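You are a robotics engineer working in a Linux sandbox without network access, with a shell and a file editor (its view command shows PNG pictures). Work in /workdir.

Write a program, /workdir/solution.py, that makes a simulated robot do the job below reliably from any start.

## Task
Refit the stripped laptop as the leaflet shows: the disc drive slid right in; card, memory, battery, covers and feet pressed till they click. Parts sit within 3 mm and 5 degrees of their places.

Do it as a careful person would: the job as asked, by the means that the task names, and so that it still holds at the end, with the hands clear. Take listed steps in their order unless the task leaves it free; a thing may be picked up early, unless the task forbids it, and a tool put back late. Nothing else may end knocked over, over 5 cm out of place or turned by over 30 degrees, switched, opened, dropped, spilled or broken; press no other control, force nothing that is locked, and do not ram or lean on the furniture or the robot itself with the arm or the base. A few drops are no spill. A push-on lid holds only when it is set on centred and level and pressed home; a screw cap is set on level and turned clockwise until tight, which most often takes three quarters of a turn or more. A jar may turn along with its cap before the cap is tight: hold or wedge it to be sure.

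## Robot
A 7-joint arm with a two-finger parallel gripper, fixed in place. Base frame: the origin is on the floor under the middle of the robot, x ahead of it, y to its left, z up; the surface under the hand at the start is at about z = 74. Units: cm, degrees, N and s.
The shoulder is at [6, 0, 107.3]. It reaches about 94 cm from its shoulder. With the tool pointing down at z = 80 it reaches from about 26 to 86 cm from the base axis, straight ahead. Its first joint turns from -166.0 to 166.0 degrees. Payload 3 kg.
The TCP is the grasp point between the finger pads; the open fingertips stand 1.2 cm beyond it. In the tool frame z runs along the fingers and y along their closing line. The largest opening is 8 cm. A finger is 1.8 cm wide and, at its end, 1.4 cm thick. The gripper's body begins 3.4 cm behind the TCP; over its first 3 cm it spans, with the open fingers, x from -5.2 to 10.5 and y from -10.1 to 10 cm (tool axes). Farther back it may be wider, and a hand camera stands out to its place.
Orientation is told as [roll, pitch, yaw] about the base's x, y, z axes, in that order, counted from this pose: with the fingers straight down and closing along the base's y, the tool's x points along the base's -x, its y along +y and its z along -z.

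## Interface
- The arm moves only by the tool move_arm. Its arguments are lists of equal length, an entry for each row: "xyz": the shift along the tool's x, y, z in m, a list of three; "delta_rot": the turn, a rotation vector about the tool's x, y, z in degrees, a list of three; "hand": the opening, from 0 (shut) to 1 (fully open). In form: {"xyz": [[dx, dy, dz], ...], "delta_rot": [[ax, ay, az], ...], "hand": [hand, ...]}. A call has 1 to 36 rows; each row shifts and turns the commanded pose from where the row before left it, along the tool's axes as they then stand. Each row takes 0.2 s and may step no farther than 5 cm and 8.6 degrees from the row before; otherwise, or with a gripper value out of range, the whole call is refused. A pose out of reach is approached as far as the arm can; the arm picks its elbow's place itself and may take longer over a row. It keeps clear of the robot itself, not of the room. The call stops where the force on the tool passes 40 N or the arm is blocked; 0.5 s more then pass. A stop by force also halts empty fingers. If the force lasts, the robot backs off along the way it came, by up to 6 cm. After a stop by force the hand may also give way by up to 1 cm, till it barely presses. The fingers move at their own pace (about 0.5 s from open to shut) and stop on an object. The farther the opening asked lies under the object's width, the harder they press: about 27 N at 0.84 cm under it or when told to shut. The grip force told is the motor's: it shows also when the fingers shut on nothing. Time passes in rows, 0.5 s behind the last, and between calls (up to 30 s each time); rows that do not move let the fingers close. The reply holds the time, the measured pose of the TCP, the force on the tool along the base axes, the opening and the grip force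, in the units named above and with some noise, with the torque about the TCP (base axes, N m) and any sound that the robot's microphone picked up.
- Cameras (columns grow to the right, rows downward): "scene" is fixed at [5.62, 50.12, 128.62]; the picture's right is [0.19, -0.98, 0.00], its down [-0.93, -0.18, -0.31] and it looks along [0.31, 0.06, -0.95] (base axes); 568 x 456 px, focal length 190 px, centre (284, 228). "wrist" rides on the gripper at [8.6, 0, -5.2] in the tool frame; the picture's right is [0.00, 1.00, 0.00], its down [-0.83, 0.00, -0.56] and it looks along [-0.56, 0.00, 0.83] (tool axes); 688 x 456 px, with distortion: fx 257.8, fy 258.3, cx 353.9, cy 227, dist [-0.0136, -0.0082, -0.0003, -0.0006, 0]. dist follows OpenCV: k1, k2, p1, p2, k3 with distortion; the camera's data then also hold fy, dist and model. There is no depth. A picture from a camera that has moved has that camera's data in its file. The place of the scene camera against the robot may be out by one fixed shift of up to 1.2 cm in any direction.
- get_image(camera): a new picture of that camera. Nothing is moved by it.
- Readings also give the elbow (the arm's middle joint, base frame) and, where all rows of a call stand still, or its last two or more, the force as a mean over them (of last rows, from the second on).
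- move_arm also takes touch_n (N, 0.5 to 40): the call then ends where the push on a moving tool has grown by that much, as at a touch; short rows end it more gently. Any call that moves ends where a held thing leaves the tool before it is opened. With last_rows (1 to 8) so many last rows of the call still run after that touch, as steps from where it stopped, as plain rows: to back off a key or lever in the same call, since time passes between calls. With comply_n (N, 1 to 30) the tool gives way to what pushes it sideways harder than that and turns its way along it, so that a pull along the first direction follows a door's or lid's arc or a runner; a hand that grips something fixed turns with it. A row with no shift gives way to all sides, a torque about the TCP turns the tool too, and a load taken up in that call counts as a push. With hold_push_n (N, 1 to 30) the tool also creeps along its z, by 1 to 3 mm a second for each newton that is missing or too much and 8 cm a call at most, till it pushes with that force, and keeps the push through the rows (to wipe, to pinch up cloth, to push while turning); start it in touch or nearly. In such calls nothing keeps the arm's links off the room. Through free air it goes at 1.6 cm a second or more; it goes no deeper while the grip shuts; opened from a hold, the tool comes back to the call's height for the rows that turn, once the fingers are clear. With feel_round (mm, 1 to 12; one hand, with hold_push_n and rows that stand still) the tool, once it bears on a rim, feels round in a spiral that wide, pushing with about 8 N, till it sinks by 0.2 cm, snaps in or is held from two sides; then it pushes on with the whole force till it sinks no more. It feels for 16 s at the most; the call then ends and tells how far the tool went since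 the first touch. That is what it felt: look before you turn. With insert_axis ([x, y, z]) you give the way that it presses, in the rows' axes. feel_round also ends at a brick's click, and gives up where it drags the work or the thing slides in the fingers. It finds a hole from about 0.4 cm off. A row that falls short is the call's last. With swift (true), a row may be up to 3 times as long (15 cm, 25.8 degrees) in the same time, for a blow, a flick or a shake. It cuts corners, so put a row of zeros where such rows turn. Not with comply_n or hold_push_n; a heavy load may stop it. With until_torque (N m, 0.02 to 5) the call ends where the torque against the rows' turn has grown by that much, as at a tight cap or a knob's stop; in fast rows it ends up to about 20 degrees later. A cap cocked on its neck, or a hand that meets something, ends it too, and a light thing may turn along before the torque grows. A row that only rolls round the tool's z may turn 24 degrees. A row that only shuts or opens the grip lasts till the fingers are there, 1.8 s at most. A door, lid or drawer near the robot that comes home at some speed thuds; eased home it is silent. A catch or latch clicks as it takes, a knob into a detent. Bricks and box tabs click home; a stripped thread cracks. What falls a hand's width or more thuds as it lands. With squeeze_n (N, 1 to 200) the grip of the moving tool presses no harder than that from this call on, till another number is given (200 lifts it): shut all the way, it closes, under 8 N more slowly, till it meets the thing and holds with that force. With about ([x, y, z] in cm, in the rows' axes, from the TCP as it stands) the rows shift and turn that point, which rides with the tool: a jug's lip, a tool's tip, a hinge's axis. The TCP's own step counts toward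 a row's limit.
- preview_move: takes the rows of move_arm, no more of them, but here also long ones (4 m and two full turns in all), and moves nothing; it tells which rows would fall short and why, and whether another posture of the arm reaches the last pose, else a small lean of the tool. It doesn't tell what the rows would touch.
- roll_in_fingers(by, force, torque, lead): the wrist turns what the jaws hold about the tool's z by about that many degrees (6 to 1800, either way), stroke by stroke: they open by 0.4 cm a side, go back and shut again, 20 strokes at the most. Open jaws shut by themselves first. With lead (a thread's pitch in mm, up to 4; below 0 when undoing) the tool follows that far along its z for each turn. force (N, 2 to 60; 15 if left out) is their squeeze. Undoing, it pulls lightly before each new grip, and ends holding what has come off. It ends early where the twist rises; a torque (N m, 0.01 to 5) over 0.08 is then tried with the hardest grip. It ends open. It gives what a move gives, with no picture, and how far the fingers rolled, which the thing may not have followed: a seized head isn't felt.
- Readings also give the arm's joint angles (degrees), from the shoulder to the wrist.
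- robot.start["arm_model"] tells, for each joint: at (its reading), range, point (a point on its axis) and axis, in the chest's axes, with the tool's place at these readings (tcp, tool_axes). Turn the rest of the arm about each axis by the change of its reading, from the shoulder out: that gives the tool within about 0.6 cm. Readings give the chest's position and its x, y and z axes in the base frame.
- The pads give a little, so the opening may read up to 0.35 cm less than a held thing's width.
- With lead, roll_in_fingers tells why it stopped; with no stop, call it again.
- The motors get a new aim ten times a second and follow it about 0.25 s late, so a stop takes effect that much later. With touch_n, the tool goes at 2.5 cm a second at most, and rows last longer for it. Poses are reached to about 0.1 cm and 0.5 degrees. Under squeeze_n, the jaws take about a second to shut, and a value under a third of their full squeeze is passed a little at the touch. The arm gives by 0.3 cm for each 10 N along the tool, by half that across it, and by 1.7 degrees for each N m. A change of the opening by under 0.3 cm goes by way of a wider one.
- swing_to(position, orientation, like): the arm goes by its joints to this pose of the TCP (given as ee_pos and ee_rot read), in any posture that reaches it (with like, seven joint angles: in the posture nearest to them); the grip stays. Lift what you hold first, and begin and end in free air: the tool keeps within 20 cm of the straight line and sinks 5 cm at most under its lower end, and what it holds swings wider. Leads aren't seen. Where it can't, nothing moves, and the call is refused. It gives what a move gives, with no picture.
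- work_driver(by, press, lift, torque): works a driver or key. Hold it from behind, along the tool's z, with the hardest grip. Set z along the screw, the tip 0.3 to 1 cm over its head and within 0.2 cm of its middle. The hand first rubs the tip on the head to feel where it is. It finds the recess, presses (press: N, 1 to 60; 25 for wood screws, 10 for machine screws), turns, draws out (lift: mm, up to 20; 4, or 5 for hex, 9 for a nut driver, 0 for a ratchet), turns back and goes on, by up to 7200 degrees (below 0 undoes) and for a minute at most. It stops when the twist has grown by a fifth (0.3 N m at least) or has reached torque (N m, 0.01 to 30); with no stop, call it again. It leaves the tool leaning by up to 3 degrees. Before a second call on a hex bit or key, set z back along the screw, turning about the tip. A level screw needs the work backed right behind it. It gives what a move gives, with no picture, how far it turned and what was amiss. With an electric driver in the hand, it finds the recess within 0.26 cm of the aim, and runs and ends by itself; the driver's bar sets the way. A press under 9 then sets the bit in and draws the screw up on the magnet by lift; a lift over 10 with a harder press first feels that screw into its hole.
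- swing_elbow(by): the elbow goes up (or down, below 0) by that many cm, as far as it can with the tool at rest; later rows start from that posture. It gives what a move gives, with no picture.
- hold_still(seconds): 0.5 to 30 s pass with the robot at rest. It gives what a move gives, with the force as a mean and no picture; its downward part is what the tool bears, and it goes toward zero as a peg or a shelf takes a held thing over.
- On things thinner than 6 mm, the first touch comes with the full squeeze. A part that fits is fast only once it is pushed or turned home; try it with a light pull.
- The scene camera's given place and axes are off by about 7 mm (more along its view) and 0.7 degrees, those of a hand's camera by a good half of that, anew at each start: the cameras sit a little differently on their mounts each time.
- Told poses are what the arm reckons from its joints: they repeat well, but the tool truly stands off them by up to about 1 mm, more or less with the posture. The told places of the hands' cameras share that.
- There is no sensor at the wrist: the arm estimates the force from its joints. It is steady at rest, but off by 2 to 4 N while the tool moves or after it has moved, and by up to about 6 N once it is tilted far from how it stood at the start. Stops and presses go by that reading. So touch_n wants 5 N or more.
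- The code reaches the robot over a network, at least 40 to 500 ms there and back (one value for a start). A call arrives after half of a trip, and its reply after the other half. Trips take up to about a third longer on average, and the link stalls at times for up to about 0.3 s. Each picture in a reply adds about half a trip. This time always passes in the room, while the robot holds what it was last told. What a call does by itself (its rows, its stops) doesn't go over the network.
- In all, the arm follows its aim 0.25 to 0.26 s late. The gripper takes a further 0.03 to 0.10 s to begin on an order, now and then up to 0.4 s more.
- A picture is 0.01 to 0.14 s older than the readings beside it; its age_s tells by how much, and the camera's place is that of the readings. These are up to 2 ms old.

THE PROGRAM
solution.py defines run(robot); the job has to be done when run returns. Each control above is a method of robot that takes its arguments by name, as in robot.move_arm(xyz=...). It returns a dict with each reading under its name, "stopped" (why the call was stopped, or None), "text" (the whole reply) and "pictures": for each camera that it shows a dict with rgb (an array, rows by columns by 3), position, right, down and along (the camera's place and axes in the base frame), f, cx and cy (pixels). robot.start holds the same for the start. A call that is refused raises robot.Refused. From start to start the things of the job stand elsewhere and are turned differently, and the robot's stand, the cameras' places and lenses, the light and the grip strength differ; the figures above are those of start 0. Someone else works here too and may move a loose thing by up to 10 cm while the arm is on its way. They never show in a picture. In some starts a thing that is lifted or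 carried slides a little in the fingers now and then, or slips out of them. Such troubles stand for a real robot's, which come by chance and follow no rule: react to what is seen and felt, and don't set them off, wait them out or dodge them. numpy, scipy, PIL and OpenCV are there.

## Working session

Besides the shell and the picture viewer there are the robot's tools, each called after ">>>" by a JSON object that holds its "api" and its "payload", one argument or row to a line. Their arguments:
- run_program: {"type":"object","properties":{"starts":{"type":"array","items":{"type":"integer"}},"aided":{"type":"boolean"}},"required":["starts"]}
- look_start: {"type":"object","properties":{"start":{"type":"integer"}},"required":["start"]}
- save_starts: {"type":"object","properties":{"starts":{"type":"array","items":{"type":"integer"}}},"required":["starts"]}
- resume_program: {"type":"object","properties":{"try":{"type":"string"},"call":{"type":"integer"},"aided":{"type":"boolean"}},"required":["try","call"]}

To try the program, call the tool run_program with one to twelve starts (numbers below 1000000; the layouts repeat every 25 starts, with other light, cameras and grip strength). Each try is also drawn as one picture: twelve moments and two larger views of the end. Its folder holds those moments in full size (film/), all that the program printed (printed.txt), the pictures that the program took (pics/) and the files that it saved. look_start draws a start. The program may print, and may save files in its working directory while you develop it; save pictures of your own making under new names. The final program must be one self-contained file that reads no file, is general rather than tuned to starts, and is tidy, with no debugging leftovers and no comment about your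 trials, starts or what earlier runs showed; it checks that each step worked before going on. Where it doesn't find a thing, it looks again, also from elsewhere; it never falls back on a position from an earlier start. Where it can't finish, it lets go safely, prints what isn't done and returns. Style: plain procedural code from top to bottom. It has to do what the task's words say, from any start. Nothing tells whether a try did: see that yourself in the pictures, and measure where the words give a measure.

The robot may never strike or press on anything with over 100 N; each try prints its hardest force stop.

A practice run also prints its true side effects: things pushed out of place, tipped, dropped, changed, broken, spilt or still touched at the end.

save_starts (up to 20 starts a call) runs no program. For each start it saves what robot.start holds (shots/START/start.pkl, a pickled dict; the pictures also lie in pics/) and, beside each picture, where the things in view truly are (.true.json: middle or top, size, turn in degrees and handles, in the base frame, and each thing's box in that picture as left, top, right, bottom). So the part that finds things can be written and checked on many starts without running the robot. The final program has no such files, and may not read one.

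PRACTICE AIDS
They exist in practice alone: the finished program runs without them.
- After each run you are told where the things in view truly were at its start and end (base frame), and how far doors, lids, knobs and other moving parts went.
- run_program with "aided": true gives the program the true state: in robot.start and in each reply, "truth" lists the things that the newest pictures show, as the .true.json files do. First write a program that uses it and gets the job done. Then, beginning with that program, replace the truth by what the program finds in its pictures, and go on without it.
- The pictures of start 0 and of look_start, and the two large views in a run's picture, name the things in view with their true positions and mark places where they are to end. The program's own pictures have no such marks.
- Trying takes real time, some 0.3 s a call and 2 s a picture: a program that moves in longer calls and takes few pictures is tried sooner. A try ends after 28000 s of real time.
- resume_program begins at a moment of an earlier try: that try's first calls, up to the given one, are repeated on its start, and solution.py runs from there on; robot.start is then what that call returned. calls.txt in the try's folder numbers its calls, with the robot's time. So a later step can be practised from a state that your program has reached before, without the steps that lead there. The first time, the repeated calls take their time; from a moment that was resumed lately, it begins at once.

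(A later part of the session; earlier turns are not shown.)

```bash
cd /workdir && cat src/20_vision.py src/25_colour.py
```

```text
# ---------------------------------------------------------------- fitting shapes to the edges in pictures

def camera_of(picture):
    left, _, right = np.linalg.svd(np.array([picture["right"], picture["down"], picture["along"]]).T)
    T = pose(picture["position"])
    T[:3, :3] = left @ right
    return T


def make_view(picture):
    lens = (picture["f"], picture.get("fy", picture["f"]), picture["cx"], picture["cy"])
    return {"image": cv2.GaussianBlur(np.asarray(picture["rgb"], np.float32), (0, 0), 0.6), "lens": lens,
            "dist": np.asarray(picture.get("dist", np.zeros(5)), float), "camera": camera_of(picture), "blockers": []}


def project(view, points):
    local = (points - view["camera"][:3, 3]) @ view["camera"][:3, :3]
    depth = np.maximum(local[..., 2], 0.01)
    x, y = local[..., 0] / depth, local[..., 1] / depth
    (fx, fy, cx, cy), (k1, k2, p1, p2, k3) = view["lens"], view["dist"]
    r = np.minimum(x * x + y * y, 4.0)
    xc, yc = np.clip(x, -2, 2), np.clip(y, -2, 2)
    scale = 1 + r * (k1 + r * (k2 + r * k3))
    return np.stack([fx * (x * scale + 2 * p1 * xc * yc + p2 * (r + 2 * xc * xc)) + cx,
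                     fy * (y * scale + 2 * p2 * xc * yc + p1 * (r + 2 * yc * yc)) + cy], -1)


def sample(image, pixels):
    pixels = np.clip(pixels, -5, 2000).astype(np.float32)
    return cv2.remap(image, pixels[..., 0], pixels[..., 1], cv2.INTER_LINEAR, borderMode=cv2.BORDER_REPLICATE)


def in_sight(view, points, blockers):
    """Which points lie in the picture with no box of the blockers, pairs of shape and pose, before them."""
    pixels = project(view, points)
    seen = np.all((pixels > 4) & (pixels < np.array(view["image"].shape[1::-1]) - 5), axis=-1)
    for blocker, T in list(blockers) + view["blockers"]:
        eye = apply(inverse(T), view["camera"][:3, 3])
        rays = apply(inverse(T), points[seen]) - eye + 1e-9
        clear = np.ones(len(rays), bool)
        for low, high in blocker["solids"]:
            a, b = (low + 0.012 - eye) / rays, (high - 0.012 - eye) / rays
            enter, leave = np.minimum(a, b).max(1), np.maximum(a, b).min(1)
            clear &= (enter >= leave) | (enter > 1) | (leave < 0)
        seen[seen] = clear
    return seen


def match_edges(view, thing, T, blockers, reach):
    """For each edge point in sight: how far off the picture's edge is (px), how clear it is, and px per cm of shift."""
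    points = apply(T, thing["points"])
    seen = in_sight(view, points, [(thing, T)] + list(blockers))
    points = points[seen]
    if not len(points):
        return points, points, np.zeros(0), np.zeros(0), seen
    pixels = project(view, points)
    slopes = np.stack([project(view, points + 0.01 * axis) - pixels for axis in np.eye(3)], -1) * 100
    along = np.einsum("nij,nj->ni", slopes, thing["tangents"][seen] @ T[:3, :3].T)
    along /= np.linalg.norm(along, axis=1, keepdims=True) + 1e-9
    across = along[:, ::-1] * [1, -1]
    steps = np.arange(-np.ceil(reach) - 1.5, np.ceil(reach) + 1.6, 0.5)
    probes = pixels[:, None] + steps[:, None] * across[:, None]
    profile = sum(sample(view["image"], probes + k * along[:, None]) for k in (-3, -1.5, 0, 1.5, 3)) / 5
    strength = np.linalg.norm(profile[:, 3:] - profile[:, :-3], axis=2)
    before, peak, after = strength[:, :-2], strength[:, 1:-1], strength[:, 2:]
    offsets = steps[2:-3] + 0.25 + 0.25 * np.clip((after - before) / np.maximum(2 * peak - before - after, 1e-6), -1, 1)
    contrast = peak / (4 + 0.06 * profile.mean((1, 2)))[:, None] * ((peak >= before) & (peak > after))
    best = np.arange(len(points)), np.argmax(np.sqrt(contrast) * np.exp(-(offsets / reach) ** 2), axis=1)
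    clarity = contrast[best] ** 3 / (1 + contrast[best] ** 3)
    return points, np.einsum("ni,nij->nj", across, slopes), offsets[best], clarity, seen


def trust(offsets, clarity, reach):
    return clarity / (1 + (offsets / (0.35 * reach)) ** 2) ** 2


def fit(thing, T, views, slack, blockers=(), reaches=(5, 4, 3, 2, 2, 1.5, 1.5), axes=np.eye(3)):
    """The pose near T that lays the thing's edges on those in the views, and the share of its edges found there.

    slack tells how far T may be off: three shifts and three turns along the given axes.
    """
    basis = np.kron(np.eye(2), axes)
    prior = basis @ np.diag(1 / np.square(slack)) @ basis.T
    guess, support = T, 0.0
    for reach in reaches:
        matches = [match_edges(view, thing, T, blockers, reach)[:4] for view in views]
        points, slopes, offsets, clarity = (np.concatenate(column) for column in zip(*matches))
        if len(points) < 8:
            return guess, 0.0
        rows = np.c_[slopes, np.radians(np.cross(points - T[:3, 3], slopes))]
        weighted = rows.T * trust(offsets, clarity, reach)
        T = moved(T, np.linalg.solve(weighted @ rows + prior, weighted @ offsets + prior @ gap(T, guess)))
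        support = float(np.mean(clarity * np.exp(-offsets ** 2 / 1.5)))
    return T, support


# ---------------------------------------------------------------- finding shapes by their colours

def within(values, low, high, soft):
    return np.clip(np.minimum(values - low, high - values) / soft + 0.5, 0, 1)


def white_of(views):
    """The colour of the pale grey surfaces that fill much of the views."""
    pixels = np.concatenate([view["image"][::4, ::4].reshape(-1, 3) for view in views])
    pixels = pixels[pixels.min(1) > 0.7 * pixels.max(1)]
    low, high = np.percentile(pixels.sum(1), [72, 94])
    return np.median(pixels[(pixels.sum(1) >= low) & (pixels.sum(1) <= high)], axis=0)


def unblocked(view, blockers):
    """A mask of the pixels that no box of the blockers covers."""
    mask = np.ones(view["image"].shape[:2], np.uint8)
    for blocker, T in blockers:
        for low, high in blocker["solids"]:
            points = apply(T, grid(*[np.linspace(a, b, 2 + int((b - a) / 3)) for a, b in zip(low, high)]))
            points = points[apply(inverse(view["camera"]), points)[:, 2] > 0.5]
            if len(points):
                cv2.fillConvexPoly(mask, cv2.convexHull(project(view, points).astype(np.int32)), 0)
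    return cv2.erode(mask, np.ones((5, 5)), borderValue=0)


def without(views, blockers):
    """The views with what the blockers cover blanked out of their colour maps."""
    return [dict(view, colours=view["colours"] * unblocked(view, blockers)[..., None]) for view in views]


def classify(view, white):
    """Gives the view a map of how well each pixel suits each of the colours; its last layer tells what isn't hidden."""
    logs = np.log((view["image"] + 4) / (white + 4)).astype(np.float32)
    light, red, blue = logs.mean(2), logs[..., 0] - logs[..., 1], logs[..., 2] - logs[..., 1]
    bluish = within(red, -9, -0.13, 0.1) * within(blue, 0.11, 9, 0.08)
    window = np.ones((int(3.8 * view["lens"][0] / max(8, view["camera"][2, 3] - BENCH)) | 1,) * 2)
    dents = [cv2.morphologyEx(cv2.blur(layer, (3, 3)), cv2.MORPH_BLACKHAT, window) for layer in (light, bluish)]
    ground = cv2.morphologyEx(cv2.blur(light, (3, 3)), cv2.MORPH_OPEN, window)
    stands_out = np.max([within(dents[0], 0.13, 9, 0.12), within(dents[1], 0.5, 9, 0.4),
                         within(light - ground, 0.25, 9, 0.15) * within(ground, -9, -0.8, 0.2)], axis=0)
    neutral = within(red, -0.13, 0.14, 0.08) * within(blue, -0.13, 0.14, 0.08)
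    pale = within(red, -0.1, 0.14, 0.08) * within(blue, -0.24, 0.12, 0.08)
    layers = [neutral * within(light, -9, -0.72, 0.3),
              neutral * within(light, -1.3, 0.0, 0.5),
              pale * within(light, -0.42, 9, 0.3),
              neutral * within(light, -0.85, 9, 0.3),
              within(red, -9, -0.13, 0.12) * within(blue, -9, -0.08, 0.12),
              within(red, -0.08, 0.32, 0.12) * within(blue, -9, -0.27, 0.12),
              within(red, 0.22, 9, 0.14) * within(blue, -0.6, -0.02, 0.12),
              bluish,
              neutral * within(light, -1.2, 0.05, 0.15) * stands_out,
              np.ones_like(light)]
    view["colours"] = (np.stack(layers, -1) * 255).astype(np.uint8) * unblocked(view, view["blockers"])[..., None]
    return view


def layers_at(view, points, layers):
    """The colour maps at these points, weighted by how steeply the view looks down on them."""
    rays = view["camera"][:3, 3] - points
    steepness = (rays[..., 2] / np.linalg.norm(rays, axis=-1)).astype(np.float32) ** 6
    x, y = np.moveaxis(np.clip(project(view, points) + 0.5, 0, np.array(view["image"].shape[1::-1]) - 1).astype(int), -1, 0)
    return view["colours"][y[..., None], x[..., None], layers] * steepness[..., None]


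def blend(thing, shares):
    """One score from the share of each group of spots that shows its colour: the first must not, all others must."""
    shares = [1 - shares[0]] + list(shares[1:])
    return np.exp(sum(weight * np.log(0.03 + np.clip(share, 0, 0.97)) for share, (_, _, weight) in zip(shares, thing["spots"])))


def likeness(thing, poses, views):
    """How well the views show the thing's colours at each of the poses, from 0 to 1."""
    spots = np.concatenate([points for points, _, _ in thing["spots"]])
    layers = np.array([(colour, -1) for points, colour, _ in thing["spots"] for _ in points])
    spots = spots @ poses[:, :3, :3].transpose(0, 2, 1) + poses[:, None, :3, 3]
    total = sum(layers_at(view, spots, layers) for view in views) + [0.003, 0.01]
    groups = np.split(total[..., 0] / total[..., 1], np.cumsum([len(group[0]) for group in thing["spots"]])[:-1], axis=1)
    return blend(thing, [group.mean(1) for group in groups])


def chart(views, frame, bounds, cell):
    """The colour maps of the views, laid together on the level plane of the frame."""
    x, y = np.meshgrid(np.arange(bounds[0], bounds[1], cell), np.arange(bounds[2], bounds[3], cell))
    points = apply(frame, np.stack([x, y, 0 * x], -1))
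    total = sum(layers_at(view, points, np.arange(len(COLOURS) + 1)) for view in views)
    layers = total / (total[..., -1:] + 0.001)
    return {"layers": layers.astype(np.float32), "points": points, "cell": cell, "yaw": yaw_of(frame)}


def candidates(thing, plan, count):
    """The places on a chart, best first, that look most like the thing from above, each with its score."""
    rim = thing["spots"][0][0]
    reach = np.linalg.norm(rim[:, :2], axis=1).max()
    half = int(reach / plan["cell"]) + 2
    layers = [cv2.GaussianBlur(plan["layers"][..., colour], (0, 0), 0.7) for _, colour, _ in thing["spots"]]
    layers[0] += 0.3 * (1 - plan["layers"][..., -1])
    best, best_yaw = np.zeros((2,) + layers[0].shape)
    for yaw in range(0, 360, 15 if reach < 6 else 5):
        shares = []
        for (points, _, _), layer in zip(thing["spots"], layers):
            x, y = np.round(apply(pose(yaw=yaw), points)[:, :2] / plan["cell"] + half).astype(int).T
            kernel = np.zeros((2 * half + 1, 2 * half + 1), np.float32)
            np.add.at(kernel, (y, x), 1 / len(points))
            shares.append(cv2.filter2D(layer, -1, kernel))
        score = blend(thing, shares)
        best, best_yaw = np.maximum(score, best), np.where(score > best, yaw, best_yaw)
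    found = []
    for _ in range(count):
        y, x = np.unravel_index(np.argmax(best), best.shape)
        found.append((best[y, x], pose(plan["points"][y, x] - [0, 0, rim[0, 2]], plan["yaw"] + best_yaw[y, x])))
        cv2.circle(best, (int(x), int(y)), int(max(2.5, 0.6 * reach) / plan["cell"]), -1.0, -1)
    return found


def colour_fit(thing, T, views, spread):
    """The pose at which the views best show the thing's colours, by a random search that narrows from the spread."""
    chance = np.random.default_rng(0)
    middle, scatter = np.zeros(6), np.diag(np.square(spread))
    for count in (500, 250, 250, 150, 150, 150):
        steps = chance.multivariate_normal(middle, scatter, count)
        poses = np.tile(T, (count, 1, 1))
        poses[:, :3, :3] = Rotation.from_rotvec(steps[:, 3:], degrees=True).as_matrix() @ T[:3, :3]
        poses[:, :3, 3] += steps[:, :3]
        scores = likeness(thing, poses, views) - 0.002 * np.square(steps / spread).sum(1)
        best = steps[np.argsort(-scores)[:count // 10]]
        middle, scatter = best.mean(0), 1.2 * np.cov(best.T) + 0.1 * scatter
    return moved(T, middle)


def slide(thing, T, views, spread, blockers):
    """The pose, shifted on the level by up to spread, at which most of the thing's edges show contrast; and their share."""
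    ticks = np.linspace(-spread, spread, 2 * int(spread / 0.12) + 1)
    shifts = np.stack(np.meshgrid(ticks, ticks, 0), -1).reshape(-1, 1, 3)
    total, count = np.zeros(len(shifts)), 10
    for view in views:
        points = apply(T, thing["points"])
        seen = in_sight(view, points, [(thing, T)] + list(blockers))
        if seen.any():
            points, tangents = points[seen], thing["tangents"][seen] @ T[:3, :3].T
            along = project(view, points + 0.01 * tangents) - project(view, points)
            across = 1.5 * along[:, ::-1] * [1, -1] / (np.linalg.norm(along, axis=1, keepdims=True) + 1e-9)
            pixels = project(view, points + shifts)
            one, other = sample(view["image"], pixels + across), sample(view["image"], pixels - across)
            contrast = np.square(one - other).sum(2) / (8 + 0.06 * (one + other).mean(2)) ** 2
            total, count = total + (contrast / (1 + contrast)).sum(1), count + len(points)
    return pose(shifts[np.argmax(total), 0]) @ T, total.max() / count


def best_fit(thing, guesses, views, slack, blockers=()):
    """The best edge fit from any of the guesses: its pose, its support, and the likeness of its colours."""
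    guesses = sorted((slide(thing, T, views, slack[0], blockers) for T in guesses), key=lambda guess: -guess[1])
    fits = [fit(thing, T, views, slack, blockers, reaches=(6, 5, 4, 3, 2, 1.5)) for T, _ in guesses[:6]]
    colours = likeness(thing, np.array([T for T, _ in fits]), views)
    best = int(np.argmax([support for _, support in fits] + colours))
    return *fit(thing, fits[best][0], views, slack, blockers, reaches=(3, 2, 1.5, 1.5)), colours[best]
```

```bash
cd /workdir && cat src/30_motion.py src/40_find.py
```

```text
# ---------------------------------------------------------------- the arm

FLIP = np.diag([-1.0, 1.0, -1.0, 1.0])
TIP = 1.23  # from the TCP to the fingertips
CRUISE = 7.5  # the TCP's height over the bench on its way


def hand_at(position, yaw, pitch=0.0):
    """A tool pose with the fingers down and the camera looking toward yaw; pitch turns its look farther down."""
    return pose(position, yaw) @ turn([0, pitch, 0]) @ FLIP


def tool_of(reading):
    T = pose(reading["ee_pos"])
    T[:3, :3] = Rotation.from_euler("xyz", reading["ee_rot"], degrees=True).as_matrix()
    return T @ FLIP


def forward(job, joints):
    """The tool's pose at these joint angles, and its Jacobian."""
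    model = job["arm"]
    T, axes, points = pose(job["chest"]), [], []
    for axis, point, angle in zip(np.array(model["axis"]), model["point"], joints - np.array(model["at"])):
        axes.append(T[:3, :3] @ axis)
        points.append(apply(T, point))
        T = T @ turn(axis * angle, point)
    tool = pose(model["tcp"])
    tool[:3, :3] = np.array(model["tool_axes"]).T
    tool = T @ tool
    return tool, np.c_[np.radians(np.cross(axes, tool[:3, 3] - points)), np.array(axes) / 3].T


def bearing(job, position):
    return np.degrees(np.arctan2(position[1] - job["shoulder"][1], position[0] - job["shoulder"][0]))


def radius(job, position):
    return length((position - job["shoulder"])[:2])


def solve(job, target, joints):
    """Joint angles near the given ones that reach the pose with the same swivel of the elbow, or None."""
    low, high = job["limits"]
    for _ in range(25):
        tool, jacobian = forward(job, joints)
        error = gap(tool, target) / [1, 1, 1, 3, 3, 3]
        if length(error) < 0.02:
            return joints
        jacobian[:, 2] = 0
        step = jacobian.T @ np.linalg.solve(jacobian @ jacobian.T + 1e-4 * np.eye(6), error)
        joints = np.clip(joints + step * min(1, 25 / np.abs(step).max()), low + 2, high - 2)
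    return None


def posture(job, target):
    """Joint angles that reach the pose with the elbow up, well away from limits and singular postures, or None."""
    low, high = job["limits"]
    toward, middle = bearing(job, target[:3, 3]), (low[6] + high[6]) / 2
    roll = middle + wrap(toward - yaw_of(target @ FLIP) - middle)
    best, best_ease = None, 0.0
    for swivel in (0, -25, 25, -55, 55):
        joints = solve(job, target, np.array([toward - 0.9 * swivel, 20, swivel, 135, -0.6 * swivel, 30, roll]))
        if joints is not None:
            room = np.minimum(joints - low, high - joints).min()
            freedom = np.degrees(np.linalg.svd(forward(job, joints)[1])[1][-1])
            ease = min(freedom, 4) + min(room, 12) / 4 - abs(swivel) / 60
            if ease > best_ease and room > 4:
                best, best_ease = joints, ease
        if best_ease > 6.5:
            break
    return best


def note(job, reading, aim):
    """Keeps a reply and the commanded pose; tells whether the move ran to its end."""
    whole = not reading["stopped"] and not any(key.startswith("out of reach") for key in reading)
    job["reading"], job["tool"] = reading, tool_of(reading)
    job["aim"] = aim if whole else job["tool"]
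    job["clicks"] += "click" in reading["text"]
    return whole


def move(job, *targets, step=3.0, rest=0, opening=None, **options):
    """Takes the tool along straight lines through the targets, by step cm a row, and rests for some rows."""
    if opening is not None:
        job["opening"] = float(np.clip(opening, 0, 8))
    rows, T = [], job["aim"]
    for target in targets:
        way = gap(T, target)
        count = int(max(1, np.ceil(length(way[:3]) / step), np.ceil(length(way[3:]) / min(8, 8 * step))))
        for _ in range(count):
            rows.append((T[:3, :3].T @ way[:3] / count / 100, T[:3, :3].T @ way[3:] / count, moved(T, way / count)))
            T = rows[-1][2]
    rows += [(np.zeros(3), np.zeros(3), T)] * rest
    for first in range(0, len(rows), 36):
        shifts, turns, aims = zip(*rows[first:first + 36])
        reading = job["robot"].move_arm(xyz=np.array(shifts).tolist(), delta_rot=np.array(turns).tolist(),
                                        hand=[job["opening"] / 8] * len(aims), **options)
        if not note(job, reading, aims[-1]):
            return False
    return True


def settle(job, target):
    """Brings the tool to the target, making up for what the arm falls short by."""
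    whole = move(job, target, step=1.0)
    for _ in range(3):
        error = gap(job["tool"], target)
        if not whole or length(error[:3]) > 0.5 or (length(error[:3]) < 0.035 and length(error[3:]) < 0.3):
            break
        whole = move(job, moved(job["aim"], 0.8 * error))
    return whole


def swing(job, target, joints):
    angles = Rotation.from_matrix((target @ FLIP)[:3, :3]).as_euler("xyz", degrees=True)
    try:
        reading = job["robot"].swing_to(position=target[:3, 3].tolist(), orientation=angles.tolist(), like=joints.tolist())
    except job["robot"].Refused:
        return False
    return note(job, reading, target)


def hops(job, first, last, depth=0):
    """Postures that lead from the first to the last so that the tool keeps near the straight line between them."""
    A, B = forward(job, first)[0], forward(job, last)[0]
    leans = [gap(np.eye(4), pose(yaw=-yaw_of(T @ FLIP)) @ T @ FLIP)[3:] for T in (A, B)]
    nearest = min(36, radius(job, A[:3, 3]), radius(job, B[:3, 3]))
    strays = False
    for share in (0.25, 0.75, 0.5):
        joints = first + share * (last - first)
        tool, position = forward(job, joints)[0], A[:3, 3] + share * (B - A)[:3, 3]
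        position += pose(yaw=bearing(job, position))[:3, 0] * max(0, nearest - radius(job, position))
        wanted = pose(position, yaw_of(tool @ FLIP)) @ turn(leans[0] + share * (leans[1] - leans[0])) @ FLIP
        error = gap(wanted, tool)
        strays |= length(error[:3]) > 2.5 or error[2] < -0.4 or length(error[3:]) > 5
    middle = solve(job, wanted, joints) if strays and depth < 4 else None
    if middle is None:
        return None if strays else [last]
    halves = hops(job, first, middle, depth + 1), hops(job, middle, last, depth + 1)
    return None if None in halves else halves[0] + halves[1]


def overhead(job, T):
    return raised(T, max(0.0, job["laptop"][2, 3] + CRUISE - T[2, 3]))


def travel(job, target):
    """Takes the tool over everything on the bench, and round the leaflet, to the target or to cruising height over it."""
    start, end = overhead(job, job["aim"]), overhead(job, target)
    if start[2, 3] > job["aim"][2, 3] + 0.2 and not move(job, start, step=1.5):
        start = job["aim"]
    stops = [end]
    if job["leaflet"] is not None:
        behind = pose(yaw=yaw_of(job["leaflet"]))[:3, 1]
        for T in (end, start):
            depth = (T - job["leaflet"])[:3, 3] @ behind + 12
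            if depth > 0:
                stops.insert(0, pose(-behind * (depth + 1)) @ T)
    path = [np.array(job["reading"]["joint angles"])]
    for stop in stops:
        joints = posture(job, stop)
        leg = None if joints is None else hops(job, path[-1], joints)
        if leg is None:
            return False
        path += leg
    return all(swing(job, forward(job, joints)[0], joints) for joints in path[1:-1]) and swing(job, end, path[-1])


def width(job):
    return job["reading"]["gripper_width"]


def force(job):
    return np.array(job["reading"].get("mean force", job["reading"]["contact_force"]))


def look(job):
    """A new view from the hand's camera, placed by the calibrated mount."""
    view = make_view(job["robot"].get_image(camera="wrist")["pictures"]["wrist"])
    view["tool"] = view["camera"] @ inverse(job["told mount"])
    view["camera"] = view["tool"] @ job["mount"]
    view["blockers"] = [(shape(finger_pieces(width(job)), 0.1), view["tool"])]
    job["tool"] = view["tool"]
    return classify(view, white_of([view]) if job["white"] is None else job["white"])


def calibrate(job, views, laptop):
    """Fits the camera's mount and the laptop's pose together, to the edges of the laptop and of the open fingers."""
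    prior = np.diag(1 / np.square([2, 2, 1, 0.05, 0.05, 5, 0.5, 0.5, 0.5, 0.6, 0.6, 0.6]))
    for reach in (5, 4, 4, 3, 3, 2, 2, 1.5, 1.5):
        normal = prior.copy()
        pull = prior @ np.r_[gap(laptop, pose(laptop[:3, 3], yaw_of(laptop))), gap(job["mount"], job["told mount"])]
        for view in views:
            fingers = dict(view["blockers"][0][0], solids=[])
            for thing, T, seen_by, share in ((SHAPES["laptop"], laptop, view, 1), (fingers, view["tool"], dict(view, blockers=[]), 0)):
                points, slopes, offsets, clarity, _ = match_edges(seen_by, thing, T, [], reach)
                axes, eye = view["tool"][:3, :3], view["camera"][:3, 3]
                rows = np.c_[share * slopes, share * np.radians(np.cross(points - T[:3, 3], slopes)),
                             -slopes @ axes, -np.radians(np.cross(points - eye, slopes)) @ axes]
                weighted = rows.T * trust(offsets, clarity, reach) * (0.1 if share else 1)
                normal, pull = normal + weighted @ rows, pull + weighted @ offsets
        step = np.linalg.solve(normal, pull)
        laptop, job["mount"] = moved(laptop, step[:6]), moved(job["mount"], step[6:])
        for view in views:
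            view["camera"] = view["tool"] @ job["mount"]
    return laptop


def mount_from_fingers(job, views):
    """A first estimate of the camera's mount: the shift that lays the open fingers' dark pads on those in the views."""
    view = dict(views[0], camera=job["told mount"])
    grey = np.log(np.mean([v["image"].mean(2) for v in views], axis=0) + 10)
    pads = views[0]["blockers"][0][0]
    outward = np.array([(0, 0, 1), (0, -1, 0), (-1.5, 0, 0), (0, 0, 1), (0, 1, 0), (-1.5, 0, 0)])[pads["lines"]]
    best = np.zeros(3)
    for spread, apart in ((1.0, 0.14), (0.25, 0.06)):
        shifts = best + np.mgrid[-1:1:21j, -1:1:21j, -1:1:21j].reshape(3, -1).T * spread
        outer, inner = (sample(grey, project(view, pads["points"] + s * outward - shifts[:, None])) for s in (apart, -apart))
        best = shifts[np.argmax((outer - inner).mean(1))]
    job["mount"] = pose(best) @ job["told mount"]
    for view in views:
        view["camera"] = view["tool"] @ job["mount"]


def begin(robot):
    start = robot.start
    tool, chest = tool_of(start), np.array(start["chest position"])
    told = inverse(tool) @ camera_of(start["pictures"]["wrist"])
    return {"robot": robot, "reading": start, "tool": tool, "aim": tool, "opening": 8.0, "clicks": 0, "chest": chest,
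            "arm": start["arm_model"], "hold": None,
            "shoulder": chest + start["arm_model"]["point"][0], "told mount": told, "mount": told,
            "limits": np.array(start["arm_model"]["range"]).T, "white": None, "laptop": pose([0, 0, BENCH]), "leaflet": None,
            "parts": [{"name": name, "seat": pose(seat), "pose": None, "fitted": False, "tried": []} for name, seat in STEPS]}


# ---------------------------------------------------------------- what lies where

def place_of(job, part):
    return job["laptop"] @ part["seat"] if part["fitted"] else part["pose"]


def parts_besides(job, part):
    return [(SHAPES[other["name"]], place_of(job, other)) for other in job["parts"]
            if other is not part and place_of(job, other) is not None]


def things_besides(job, part):
    return [(SHAPES["laptop"], job["laptop"])] + parts_besides(job, part)


def middle_of(name, T):
    solids = SHAPES[name]["solids"]
    return apply(T, (solids[:, 0].min(0) + solids[:, 1].max(0)) / 2)


def corners_of(name, T):
    return apply(T, np.concatenate([np.array(np.meshgrid(*ends.T)).reshape(3, -1).T for ends in SHAPES[name]["solids"]]))


def hand_points(narrow, wide):
    """Points on the hand, each with the room it needs, while the fingers go between two openings."""
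    fingers = np.r_[grid(np.linspace(-0.9, 0.9, 9), np.linspace(narrow / 2 + 0.03, wide / 2 + 1.37, 12), TIP, 0.0),
                    grid((-0.9, 0, 0.9), np.linspace(narrow / 2 + 0.03, wide / 2 + 1.5, 4), (0.3, -0.7), 0.0),
                    grid((-1, 0, 1), wide / 2 + 2.8, -2.4, 0.3)]
    wrist = [(7 * np.cos(a), 7 * np.sin(a), z, 1.5) for a in np.arange(12) * np.pi / 6 for z in (-15, -20, -25, -30)]
    return np.r_[fingers, fingers * [1, -1, 1, 1], grid(np.linspace(-4, 3.2, 7), np.linspace(-10, 10, 17), (-3.6, -8, -12), 0.6),
                 grid(np.linspace(7.5, 10.5, 4), np.linspace(-2.2, 2.2, 5), (-4, -8), 0.6), wrist]


def hand_clear(job, tool, narrow, wide, things):
    """Whether the hand at this pose keeps off the bench, the leaflet and the things, and out from under them."""
    points = hand_points(narrow, wide)
    points, room = apply(tool, points[:, :3]), points[:, 3]
    if np.any(points[:, 2] - 1.5 * room < job["laptop"][2, 3] - 0.1):
        return False
    if job["leaflet"] is not None:
        x, y, z = apply(inverse(job["leaflet"]), points).T
        if np.any((np.abs(x) < 21.4 + room) & (y < 30 + room) & (z < 0.4 + room)):
            return False
    for thing, T in things:
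        local = apply(inverse(T), points)[:, None]
        low, high = thing["solids"][:, 0] - [0, 0, 2], thing["solids"][:, 1]
        if np.any(np.minimum(local - low, high - local).min(2) > -room[:, None]):
            return False
    return True


def look_at(job, point, side=0.0, height=CRUISE, pitch=0.0):
    """A view of the point from as nearly over it as the hand can go, turned by side from the arm's direction."""
    places = grid(np.arange(-18, 13, 3), np.arange(-9, 10, 3), (0, -30, 30))
    for ahead, left, extra in sorted(places, key=lambda place: length(place / [1, 1, 5])):
        toward = bearing(job, point)
        position = apply(pose([point[0], point[1], job["laptop"][2, 3] + height], toward), [ahead, left, 0])
        tool = hand_at(position, toward + side + extra, pitch)
        x, y, z = apply(inverse(tool @ job["mount"]), point)
        if (33 < radius(job, position) < 76 - pitch / 4 and abs(x) < 0.7 * z and -0.55 * z < y < 0.6 * z
                and hand_clear(job, raised(tool, -1), 8, 8, [])):
            if travel(job, tool):
                break
    move(job, rest=1, opening=8)
    return look(job)


def find_laptop(job):
    """Finds the laptop in the room's picture or by looking round, and calibrates the hand's camera on it."""
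    laptop, level, bounds = SHAPES["laptop"], pose([0, 0, BENCH + 3.2]), (-60, 105, -100, 100)
    scene = make_view(job["robot"].start["pictures"]["scene"])
    plan = chart([classify(scene, white_of([scene]))], level, bounds, 0.7)
    plan["layers"][np.linalg.norm(plan["points"][..., :2], axis=2) < 24] = 0
    bearings = [bearing(job, T[:3, 3]) for _, T in candidates(laptop, plan, 6) if 25 < radius(job, T[:3, 3]) < 75]
    for toward in bearings[:2] + [bearing(job, job["tool"][:3, 3]) + turned for turned in (0, 45, -45, 90, -90)]:
        if not travel(job, hand_at(apply(pose([*job["shoulder"][:2], BENCH + 18], toward), [40, 0, 0]), toward, 12)):
            continue
        views = [look(job)]
        rough = candidates(laptop, chart(views, level, bounds, 0.7), 1)[0][1]
        rough = colour_fit(laptop, rough, views, [0.7, 0.7, 0.1, 0.1, 0.1, 3])
        found, support, colours = best_fit(laptop, [rough], views, [0.8, 0.8, 0.8, 0.5, 0.5, 2])
        if support > 0.4 and colours > 0.55:
            break
    else:
        return False
    job["laptop"] = pose([*found[:2, 3], BENCH], yaw_of(found))
    for point, side in (([7, -3, 0], -80), ([5, -2, 0], 0), ([1, -3, 0], 80)):
        views.append(look_at(job, apply(job["laptop"], point), side, 9))
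    mount_from_fingers(job, views)
    job["laptop"] = best_fit(laptop, [job["laptop"]], views, [1.2, 1.2, 0.5, 0.05, 0.05, 2])[0]
    views[0] = look_at(job, job["laptop"][:3, 3], 0, 15, 20)
    job["laptop"] = calibrate(job, views, job["laptop"])
    job["views"] = views
    return True


def track_laptop(job, views, blockers):
    """Brings the laptop's pose up to date, for it lies loose on the bench; tells whether the views show it."""
    laptop = SHAPES["laptop"]
    found, support = fit(laptop, job["laptop"], views, [0.3, 0.3, 0.03, 0.01, 0.01, 1], blockers)
    if support < 0.45:
        guesses = [job["laptop"] @ pose(yaw=yaw) for yaw in np.arange(-6, 6.1, 1.5)]
        found, support, _ = best_fit(laptop, guesses, views, [1.5, 1.5, 0.03, 0.01, 0.01, 2], blockers)
    if support > 0.35:
        job["laptop"] = pose(found[:3, 3], yaw_of(found))
    return support > 0.35


def find_leaflet(job, views):
    leaflet, lean = SHAPES["leaflet"], turn([63, 0, 0])
    poses = np.array([job["laptop"] @ pose([x, y, 0], yaw) @ lean
                      for x, y, yaw in grid(np.arange(-24, 25, 1.5), np.arange(14, 42), (-5, 0, 5))])
    rough = colour_fit(leaflet, poses[np.argmax(likeness(leaflet, poses, views))], views, [1, 1, 0.01, 0.1, 0.1, 4])
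    guesses = [moved(rough, [0, 0, 0, 0, 0, yaw]) for yaw in np.arange(-5, 5.1, 0.7)]
    found, _, colours = best_fit(leaflet, guesses, views, [1.2, 1.2, 0.01, 0.03, 0.03, 3])
    if colours > 0.62:
        job["leaflet"] = found
    return colours > 0.62


def pin_down(job, part, T, views):
    """The part's exact pose near T, and how sure that is: about 0.7 for a good match, under 0.45 for none."""
    name, blockers = part["name"], things_besides(job, part)
    thing, middle = SHAPES[name], middle_of(name, T)
    views = sorted(views, key=lambda view: -in_sight(view, apply(T, thing["points"]), []).mean()
                   / length(view["camera"][:3, 3] - middle))[:3]
    x, y, _ = np.abs(apply(inverse(job["laptop"]), middle))
    ground = job["laptop"][2, 3] + (3.2 if x < 16.7 and y < 11.4 else 0.15)
    if name == "foot":
        lies = (np.eye(4), pose([0, 0.8, 0.7]) @ turn([90, 0, 0]), pose([-0.8, 0, 1.2]) @ turn([0, 90, 0]))
        guesses = [T] + [pose([*middle[:2], ground], yaw) @ lie for yaw in range(0, 180, 12) for lie in lies]
        slack = [1.0, 1.0, 0.2, 0.5, 0.5, 8]
    else:
        tilt = 15 if name in ("processor", "card", "memory") else 4
        turns = (0,) if name in TURNS else (0, 90, 180, 270) if name in ("processor", "card") else (0, 180)
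        spread = np.array([0.5, 0.5, 0.6, tilt, tilt, 10])
        guesses = [T] + [colour_fit(thing, turn(T[:3, 2] * yaw, middle) @ T, views, spread) for yaw in turns]
        best = guesses[np.argmax(likeness(thing, np.array(guesses), views))]
        for x, y in ((0, 0), (2, 0), (-2, 0), (0, 2), (0, -2)):
            guesses.append(colour_fit(thing, pose(best[:3, 3], yaw_of(best)) @ turn([x * tilt, y * tilt, 0]), views, spread / 2))
        slack = [0.4, 0.4, 0.4, tilt / 2, tilt / 2, 5]
    found, support, colours = best_fit(thing, guesses, views, slack, blockers)
    if abs(found[2, 3] - job["laptop"][2, 3] - 2.2) > 2.6:
        return found, 0.0
    return found, support ** 0.65 * colours ** 0.35


def find_parts(job, views, on_laptop=False):
    """Seeks each part whose place isn't known in the views, leaving out what other things account for."""
    known = parts_besides(job, None) if on_laptop else things_besides(job, None)
    if job["leaflet"] is not None:
        known.append((SHAPES["leaflet"], job["leaflet"]))
    unexplained = without(views, known)
    for part in sorted(job["parts"], key=lambda part: ("drive", "vented cover", part["name"]).index(part["name"])):
        if place_of(job, part) is None:
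            level = SHAPES[part["name"]]["spots"][0][0][0, 2] + (2.8 if on_laptop else 0.2 if part["name"] in ("foot", "battery") else 1.2)
            plan = chart(unexplained, raised(job["laptop"], level), (-66, 56, -24, 42), 0.3)
            best = 0.45
            for score, rough in candidates(SHAPES[part["name"]], plan, 8 if part["name"] == "foot" else 5):
                if score > 0.25 and best < 0.68:
                    found, sure = pin_down(job, part, rough, views)
                    taken = any(length(middle_of(part["name"], found) - apply(T, thing["solids"][0].mean(0))) < 1.2
                                for thing, T in parts_besides(job, part))
                    if sure > best and not taken:
                        part["pose"], best = found, sure
            if part["pose"] is not None:
                unexplained = without(unexplained, [(SHAPES[part["name"]], part["pose"])])


def survey(job, side=0.0):
    """Looks the bench over, on both sides of the laptop, for the leaflet and the loose parts."""
    views = job["views"] + [look_at(job, apply(job["laptop"], [0, 6, 0]), side, 14)]
    job["white"] = white_of(views) if job["white"] is None else job["white"]
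    views = [classify(view, job["white"]) for view in views]
    if not find_leaflet(job, views):
        views += [look_at(job, apply(job["laptop"], [x, 4, 0]), -x, 16, -8) for x in (-12, 12)]
        find_leaflet(job, views)
    for x, y, pitch in ((-28, 6, 10), (-44, -8, 15), (0, -14, 25), (33, -8, 20), (33, 9, 8)):
        views.append(look_at(job, apply(job["laptop"], [x, y, 0]), side, 14, pitch))
    find_leaflet(job, views)
    find_parts(job, views)
    job["views"] = []
    return views


def search(job, part, near):
    """Looks for a part that isn't where it was: first round that point, then over the whole bench from two sides."""
    part["pose"] = None
    for side in (None, -25, 25):
        views = survey(job, side) if side else [look_at(job, near, turned, 13, 20) for turned in (-35, 35)]
        for on_laptop in (False, True):
            if part["pose"] is None:
                find_parts(job, views, on_laptop)
        if part["pose"] is not None:
            return True
    return False


def locate(job, part):
    """Measures a loose part's pose in two close views, searching for it if need be; gives the views, or None."""
    for _ in range(3):
        if part["pose"] is None and not search(job, part, job["tool"][:3, 3]):
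            return None
        middle = middle_of(part["name"], part["pose"])
        height = max(CRUISE, min(12, np.ptp(SHAPES[part["name"]]["points"][:, 0])))
        views = [look_at(job, middle, side, height, 2 * (height - CRUISE)) for side in (-40, 40)]
        found, sure = pin_down(job, part, part["pose"], views)
        part["pose"] = found if sure > 0.5 else None
        if sure > 0.5:
            return views
    return None
```

```bash
cd /workdir && cat src/50_pick.py src/60_place.py
```

```text
# ---------------------------------------------------------------- picking up

def backed(tool, distance):
    return tool @ pose([0, 0, -distance])


def reachable(job, tool):
    return all(posture(job, T) is not None for T in (tool, overhead(job, backed(tool, 2))))


def seat_of(job, part):
    return job["laptop"] @ part["seat"]


def squared(job, part, T):
    """Of the poses in which the part looks as it does at T, the one turned least from its seat."""
    off = wrap(yaw_of(T) - yaw_of(job["laptop"]))
    return T @ pose(yaw=wrap(off, TURNS.get(part["name"], 360)) - off)


def release_height(job, part, grasp, breadth):
    """How far over its seat the fingers have to let go of the part; None if they can't bring it near enough."""
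    tool, things = seat_of(job, part) @ grasp, things_besides(job, part)
    for lift in np.arange(0, 0.8 if part["name"] == "disk" else 0.4, 0.04):
        if hand_clear(job, raised(tool, lift), breadth - 0.1, breadth - 0.1, things):
            return lift if reachable(job, tool) else None
    return None


def grasps(part):
    """Ways to grip the part, plainest first: a cost, a label, the tool's pose in the part's frame, and the width."""
    ways = []
    for rank, (x, y, tip, yaw, breadth) in enumerate(GRIPS[part["name"]]):
        for flip in (0, 180):
            slope = np.degrees(np.arcsin((part["pose"] @ pose(yaw=yaw + flip))[2, 1]))
            for roll in {0.0, -slope / 2, -slope} if 3 < abs(slope) < 42 else {0.0}:
                for pitch in (0, 10, -10, 20, -20, 30, -30, 47, -47):
                    height = tip + 0.9 * abs(np.sin(np.radians(pitch))) - breadth / 2 * abs(np.sin(np.radians(roll)))
                    grasp = pose([x, y, 0], yaw + flip) @ turn([roll, 0, 0]) @ backed(hand_at([0, 0, height], 0, pitch), TIP)
                    cost = rank + abs(pitch) / 12 + abs(roll) / 5 + 3 * part["tried"].count(rank)
                    ways.append((cost, rank, grasp, breadth))
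    return sorted(ways, key=lambda way: way[0])


def choose_grasp(job, part):
    """The best grip that is in reach and clear of other things, if possible one that also serves at the seat."""
    things, floor = things_besides(job, part), corners_of(part["name"], part["pose"])[:, 2].min()
    best, best_cost = None, np.inf
    for cost, label, grasp, breadth in grasps(part):
        tool = part["pose"] @ grasp
        for margin in (1.8, 1.0, 0.5):
            opening = min(8, breadth + margin)
            lowest = apply(tool, grid((-0.9, 0.9), (-opening / 2 - 1.35, opening / 2 + 1.35), TIP))[:, 2].min()
            if cost < best_cost and lowest > floor - 0.06 and hand_clear(job, tool, breadth, opening + 0.2, things):
                lift = release_height(job, part, grasp, breadth)
                twist = max(abs(wrap(yaw_of(T @ FLIP) - bearing(job, T[:3, 3]))) for T in (tool, seat_of(job, part) @ grasp))
                total = cost + (12 if lift is None else 8 * lift) + 0.5 / margin + twist / 400
                if total < best_cost and reachable(job, tool):
                    best, best_cost = (label, grasp, breadth, opening), total
                break
    return best


def refit(job, part, T, views, slack):
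    return fit(SHAPES[part["name"]], T, views, slack, things_besides(job, part))


def grip(job, part, grasp, breadth, opening):
    """Goes down to the part, checking that it is still there, and shuts the fingers; tells whether they hold it."""
    hover = backed(part["pose"] @ grasp, 2.2)
    if not travel(job, hover) or not move(job, hover, step=1.0, opening=opening, rest=1):
        return False
    found, support = refit(job, part, part["pose"], [look(job)], [0.1, 0.1, 0.01, 0.1, 0.1, 0.7])
    if support < 0.3:
        return False
    part["pose"] = found
    target = found @ grasp
    settle(job, backed(target, 1.6))
    move(job, backed(job["aim"], -1.6), step=0.25, touch_n=6)
    if length(gap(job["tool"], target)[:3]) < 0.15:
        settle(job, target)
        job["hold"] = inverse(job["tool"]) @ found
        job["hold"][1, 3] = inverse(grasp)[1, 3]
        move(job, rest=3, opening=0)
        if max(0.15, 0.75 * breadth - 0.2) < width(job) < breadth + 0.15:
            job["held width"] = width(job)
            return True
        move(job, rest=2, opening=opening)
    move(job, backed(job["tool"], 2.5), step=0.6)
    return False


def holding(job):
    return abs(width(job) - job["held width"]) < min(0.6, job["held width"] / 2)


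def track_held(job, part, view):
    """Brings the part's pose in the hand up to date, for it may slide there; tells whether it is still held."""
    thing, axes = SHAPES[part["name"]], view["tool"][:3, :3]
    slack = [0.15, 0.08, 0.04, 1, 2, 1]
    found, support = fit(thing, view["tool"] @ job["hold"], [view], slack, axes=axes)
    if holding(job) and support < 0.8 * job.get("held support", 0.6):
        guesses = [view["tool"] @ pose([x, 0, z]) @ turn([0, pitch, 0], [0, 0, 1]) @ job["hold"]
                   for x, z, pitch in grid(np.arange(-1.2, 1.3, 0.3), (-0.5, -0.25, 0, 0.25), (-24, -16, -8, 0, 8, 16, 24))]
        other, better = max((fit(thing, T, [view], [0.3, 0.1, 0.2, 3, 6, 2], axes=axes) for T in guesses), key=lambda f: f[1])
        if better > support + 0.08:
            found, support = other, better
    job["hold"], job["held support"] = inverse(view["tool"]) @ found, support
    part["pose"] = found
    return holding(job)


def let_go(job, margin=0.4):
    """Opens the fingers a little and draws them off."""
    if job["aim"][2, 3] < job["tool"][2, 3] - 0.08:
        move(job, raised(job["aim"], job["tool"][2, 3] - job["aim"][2, 3] - 0.02), step=0.3)
    move(job, rest=3, opening=width(job) + margin)
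    move(job, backed(job["aim"], 2.2), step=0.5)
    job["hold"] = None


def pick_up(job, part):
    if locate(job, part) is None:
        return False
    part["pose"] = squared(job, part, part["pose"])
    choice = choose_grasp(job, part)
    if choice is None:
        return False
    if not grip(job, part, *choice[1:]):
        part["tried"].append(choice[0])
        return False
    job["held support"] = 0.5
    move(job, raised(job["aim"], 2.5), step=0.6)
    return track_held(job, part, look(job))


def set_aside(job, part):
    """Sets the held part down on the laptop's flat left half, as upright as the hand allows, to take a better grip."""
    things = things_besides(job, part)
    spots = ((-9.7, -0.5), (-9.7, -7), (-9.7, 3.5))
    for lean, yaw, spot in sorted(grid((0, 8, -8, 16, -16, 24, -24), np.arange(-180, 180, 30), range(3)),
                                  key=lambda way: abs(way[0]) + abs(way[1]) / 100 + way[2]):
        T = job["laptop"] @ pose(yaw=yaw) @ turn(inverse(job["hold"])[:3, 1] * lean)
        T[:3, 3] += apply(job["laptop"], [*spots[int(spot)], 0]) - middle_of(part["name"], T)
        corners = apply(inverse(job["laptop"]), corners_of(part["name"], T))
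        tool = T @ inverse(job["hold"])
        tips = apply(inverse(job["laptop"]) @ tool, grid((-0.9, 0.9), (-width(job) / 2 - 1.8, width(job) / 2 + 1.8), TIP))
        tool = raised(tool, 3.23 - min(corners[:, 2].min(), tips[:, 2].min()))
        if np.ptp(corners[:, 0]) < 11 and hand_clear(job, tool, width(job), width(job) + 0.8, things) and travel(job, tool):
            move(job, raised(tool, 1.0), step=0.8)
            move(job, tool, step=0.15, touch_n=6)
            part["pose"], part["tried"] = job["tool"] @ job["hold"], []
            let_go(job, 0.8)
            return True
    return False


# ---------------------------------------------------------------- fitting

def line_up(job, part, height, offset=(0, 0)):
    """Looks at the held part and the laptop, and brings the part over its seat; gives the tool's pose for the seat."""
    view = look(job)
    if not track_held(job, part, view) or not track_laptop(job, [view], parts_besides(job, None)):
        return None
    goal = seat_of(job, part) @ pose([*offset, 0]) @ inverse(job["hold"])
    return goal if settle(job, raised(goal, height)) else None


def put_in(job, part):
    """Lowers the held part into its seat, feeling round if it catches, and lets go; tells whether it got that far."""
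    above = 3.45 - part["seat"][2, 3]
    goal = seat_of(job, part) @ inverse(job["hold"])
    if release_height(job, part, inverse(job["hold"]), width(job)) is None or not travel(job, goal):
        return False
    if line_up(job, part, above) is None:
        return False
    for offset in ((0, 0), (0, 0.08), (0, -0.08), (0.08, 0), (-0.08, 0), (0, 0)):
        goal = line_up(job, part, above, offset)
        lift = release_height(job, part, inverse(job["hold"]), width(job))
        if goal is None or lift is None:
            return False
        move(job, raised(job["aim"], lift - above - 0.05), step=0.15, rest=1, touch_n=6)
        if job["tool"][2, 3] - goal[2, 3] < lift + 0.13 or not holding(job):
            break
        move(job, raised(goal, above), step=0.5)
    else:
        move(job, raised(goal, lift), step=0.15, touch_n=6)
    part["pose"] = seat_of(job, part)
    let_go(job)
    return True


def inspect(job, part):
    """How far the part is off its seat, in two close views: three shifts and three turns, or None if it isn't there."""
    seat = seat_of(job, part)
    views = [look_at(job, middle_of(part["name"], seat), side) for side in (-50, 50)]
    part["pose"] = seat
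    track_laptop(job, views, parts_besides(job, None))
    seat = seat_of(job, part)
    size = np.ptp(SHAPES[part["name"]]["points"], axis=0)
    guesses = [seat @ pose([0, 0, z]) @ turn(np.degrees([x / size[1], y / size[0], 0]))
               for z, x, y in ((0, 0, 0), (0.35, 0, 0), (0.2, 0.4, 0), (0.2, -0.4, 0), (0.2, 0, 0.4), (0.2, 0, -0.4))]
    found, support = max((refit(job, part, T, views, [0.2, 0.2, 0.2, 4, 4, 3]) for T in guesses), key=lambda f: f[1])
    if support < 0.3:
        return None
    part["pose"] = found
    return gap(np.eye(4), inverse(seat) @ found)


def press(job, part):
    """Presses on the part with the shut fingers, harder and harder; tells whether it clicked."""
    for yaw in sorted((90, -90, 0, 180), key=lambda yaw: yaw % 180 == 0):
        tool = seat_of(job, part) @ hand_at([0, 0, CLICKS[part["name"]] + TIP], yaw)
        if reachable(job, tool) and travel(job, tool):
            break
    else:
        return False
    clicks = job["clicks"]
    move(job, rest=2, opening=0)
    settle(job, raised(tool, 0.8))
    for depth in (0.2, 0.45, 0.7, 0.95, 1.2):
        if not move(job, raised(tool, -depth), step=0.2, rest=2) or job["clicks"] > clicks:
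            break
    move(job, raised(tool, 2), step=0.6)
    return job["clicks"] > clicks


def fit_part(job, part):
    """Fetches the part, sets it into its seat, presses it if it is to click, and checks it; tries again if need be."""
    for _ in range(TRIES):
        clicks = job["clicks"]
        if not pick_up(job, part):
            continue
        if not put_in(job, part):
            if holding(job) and not set_aside(job, part):
                return False
            continue
        off = inspect(job, part)
        if off is None or length(off[:2]) > 0.25:
            continue
        if part["name"] in CLICKS:
            if job["clicks"] > clicks or press(job, part):
                return True
        elif off[2] < 0.12 and length(off[3:]) < 3:
            return True
    return False
```

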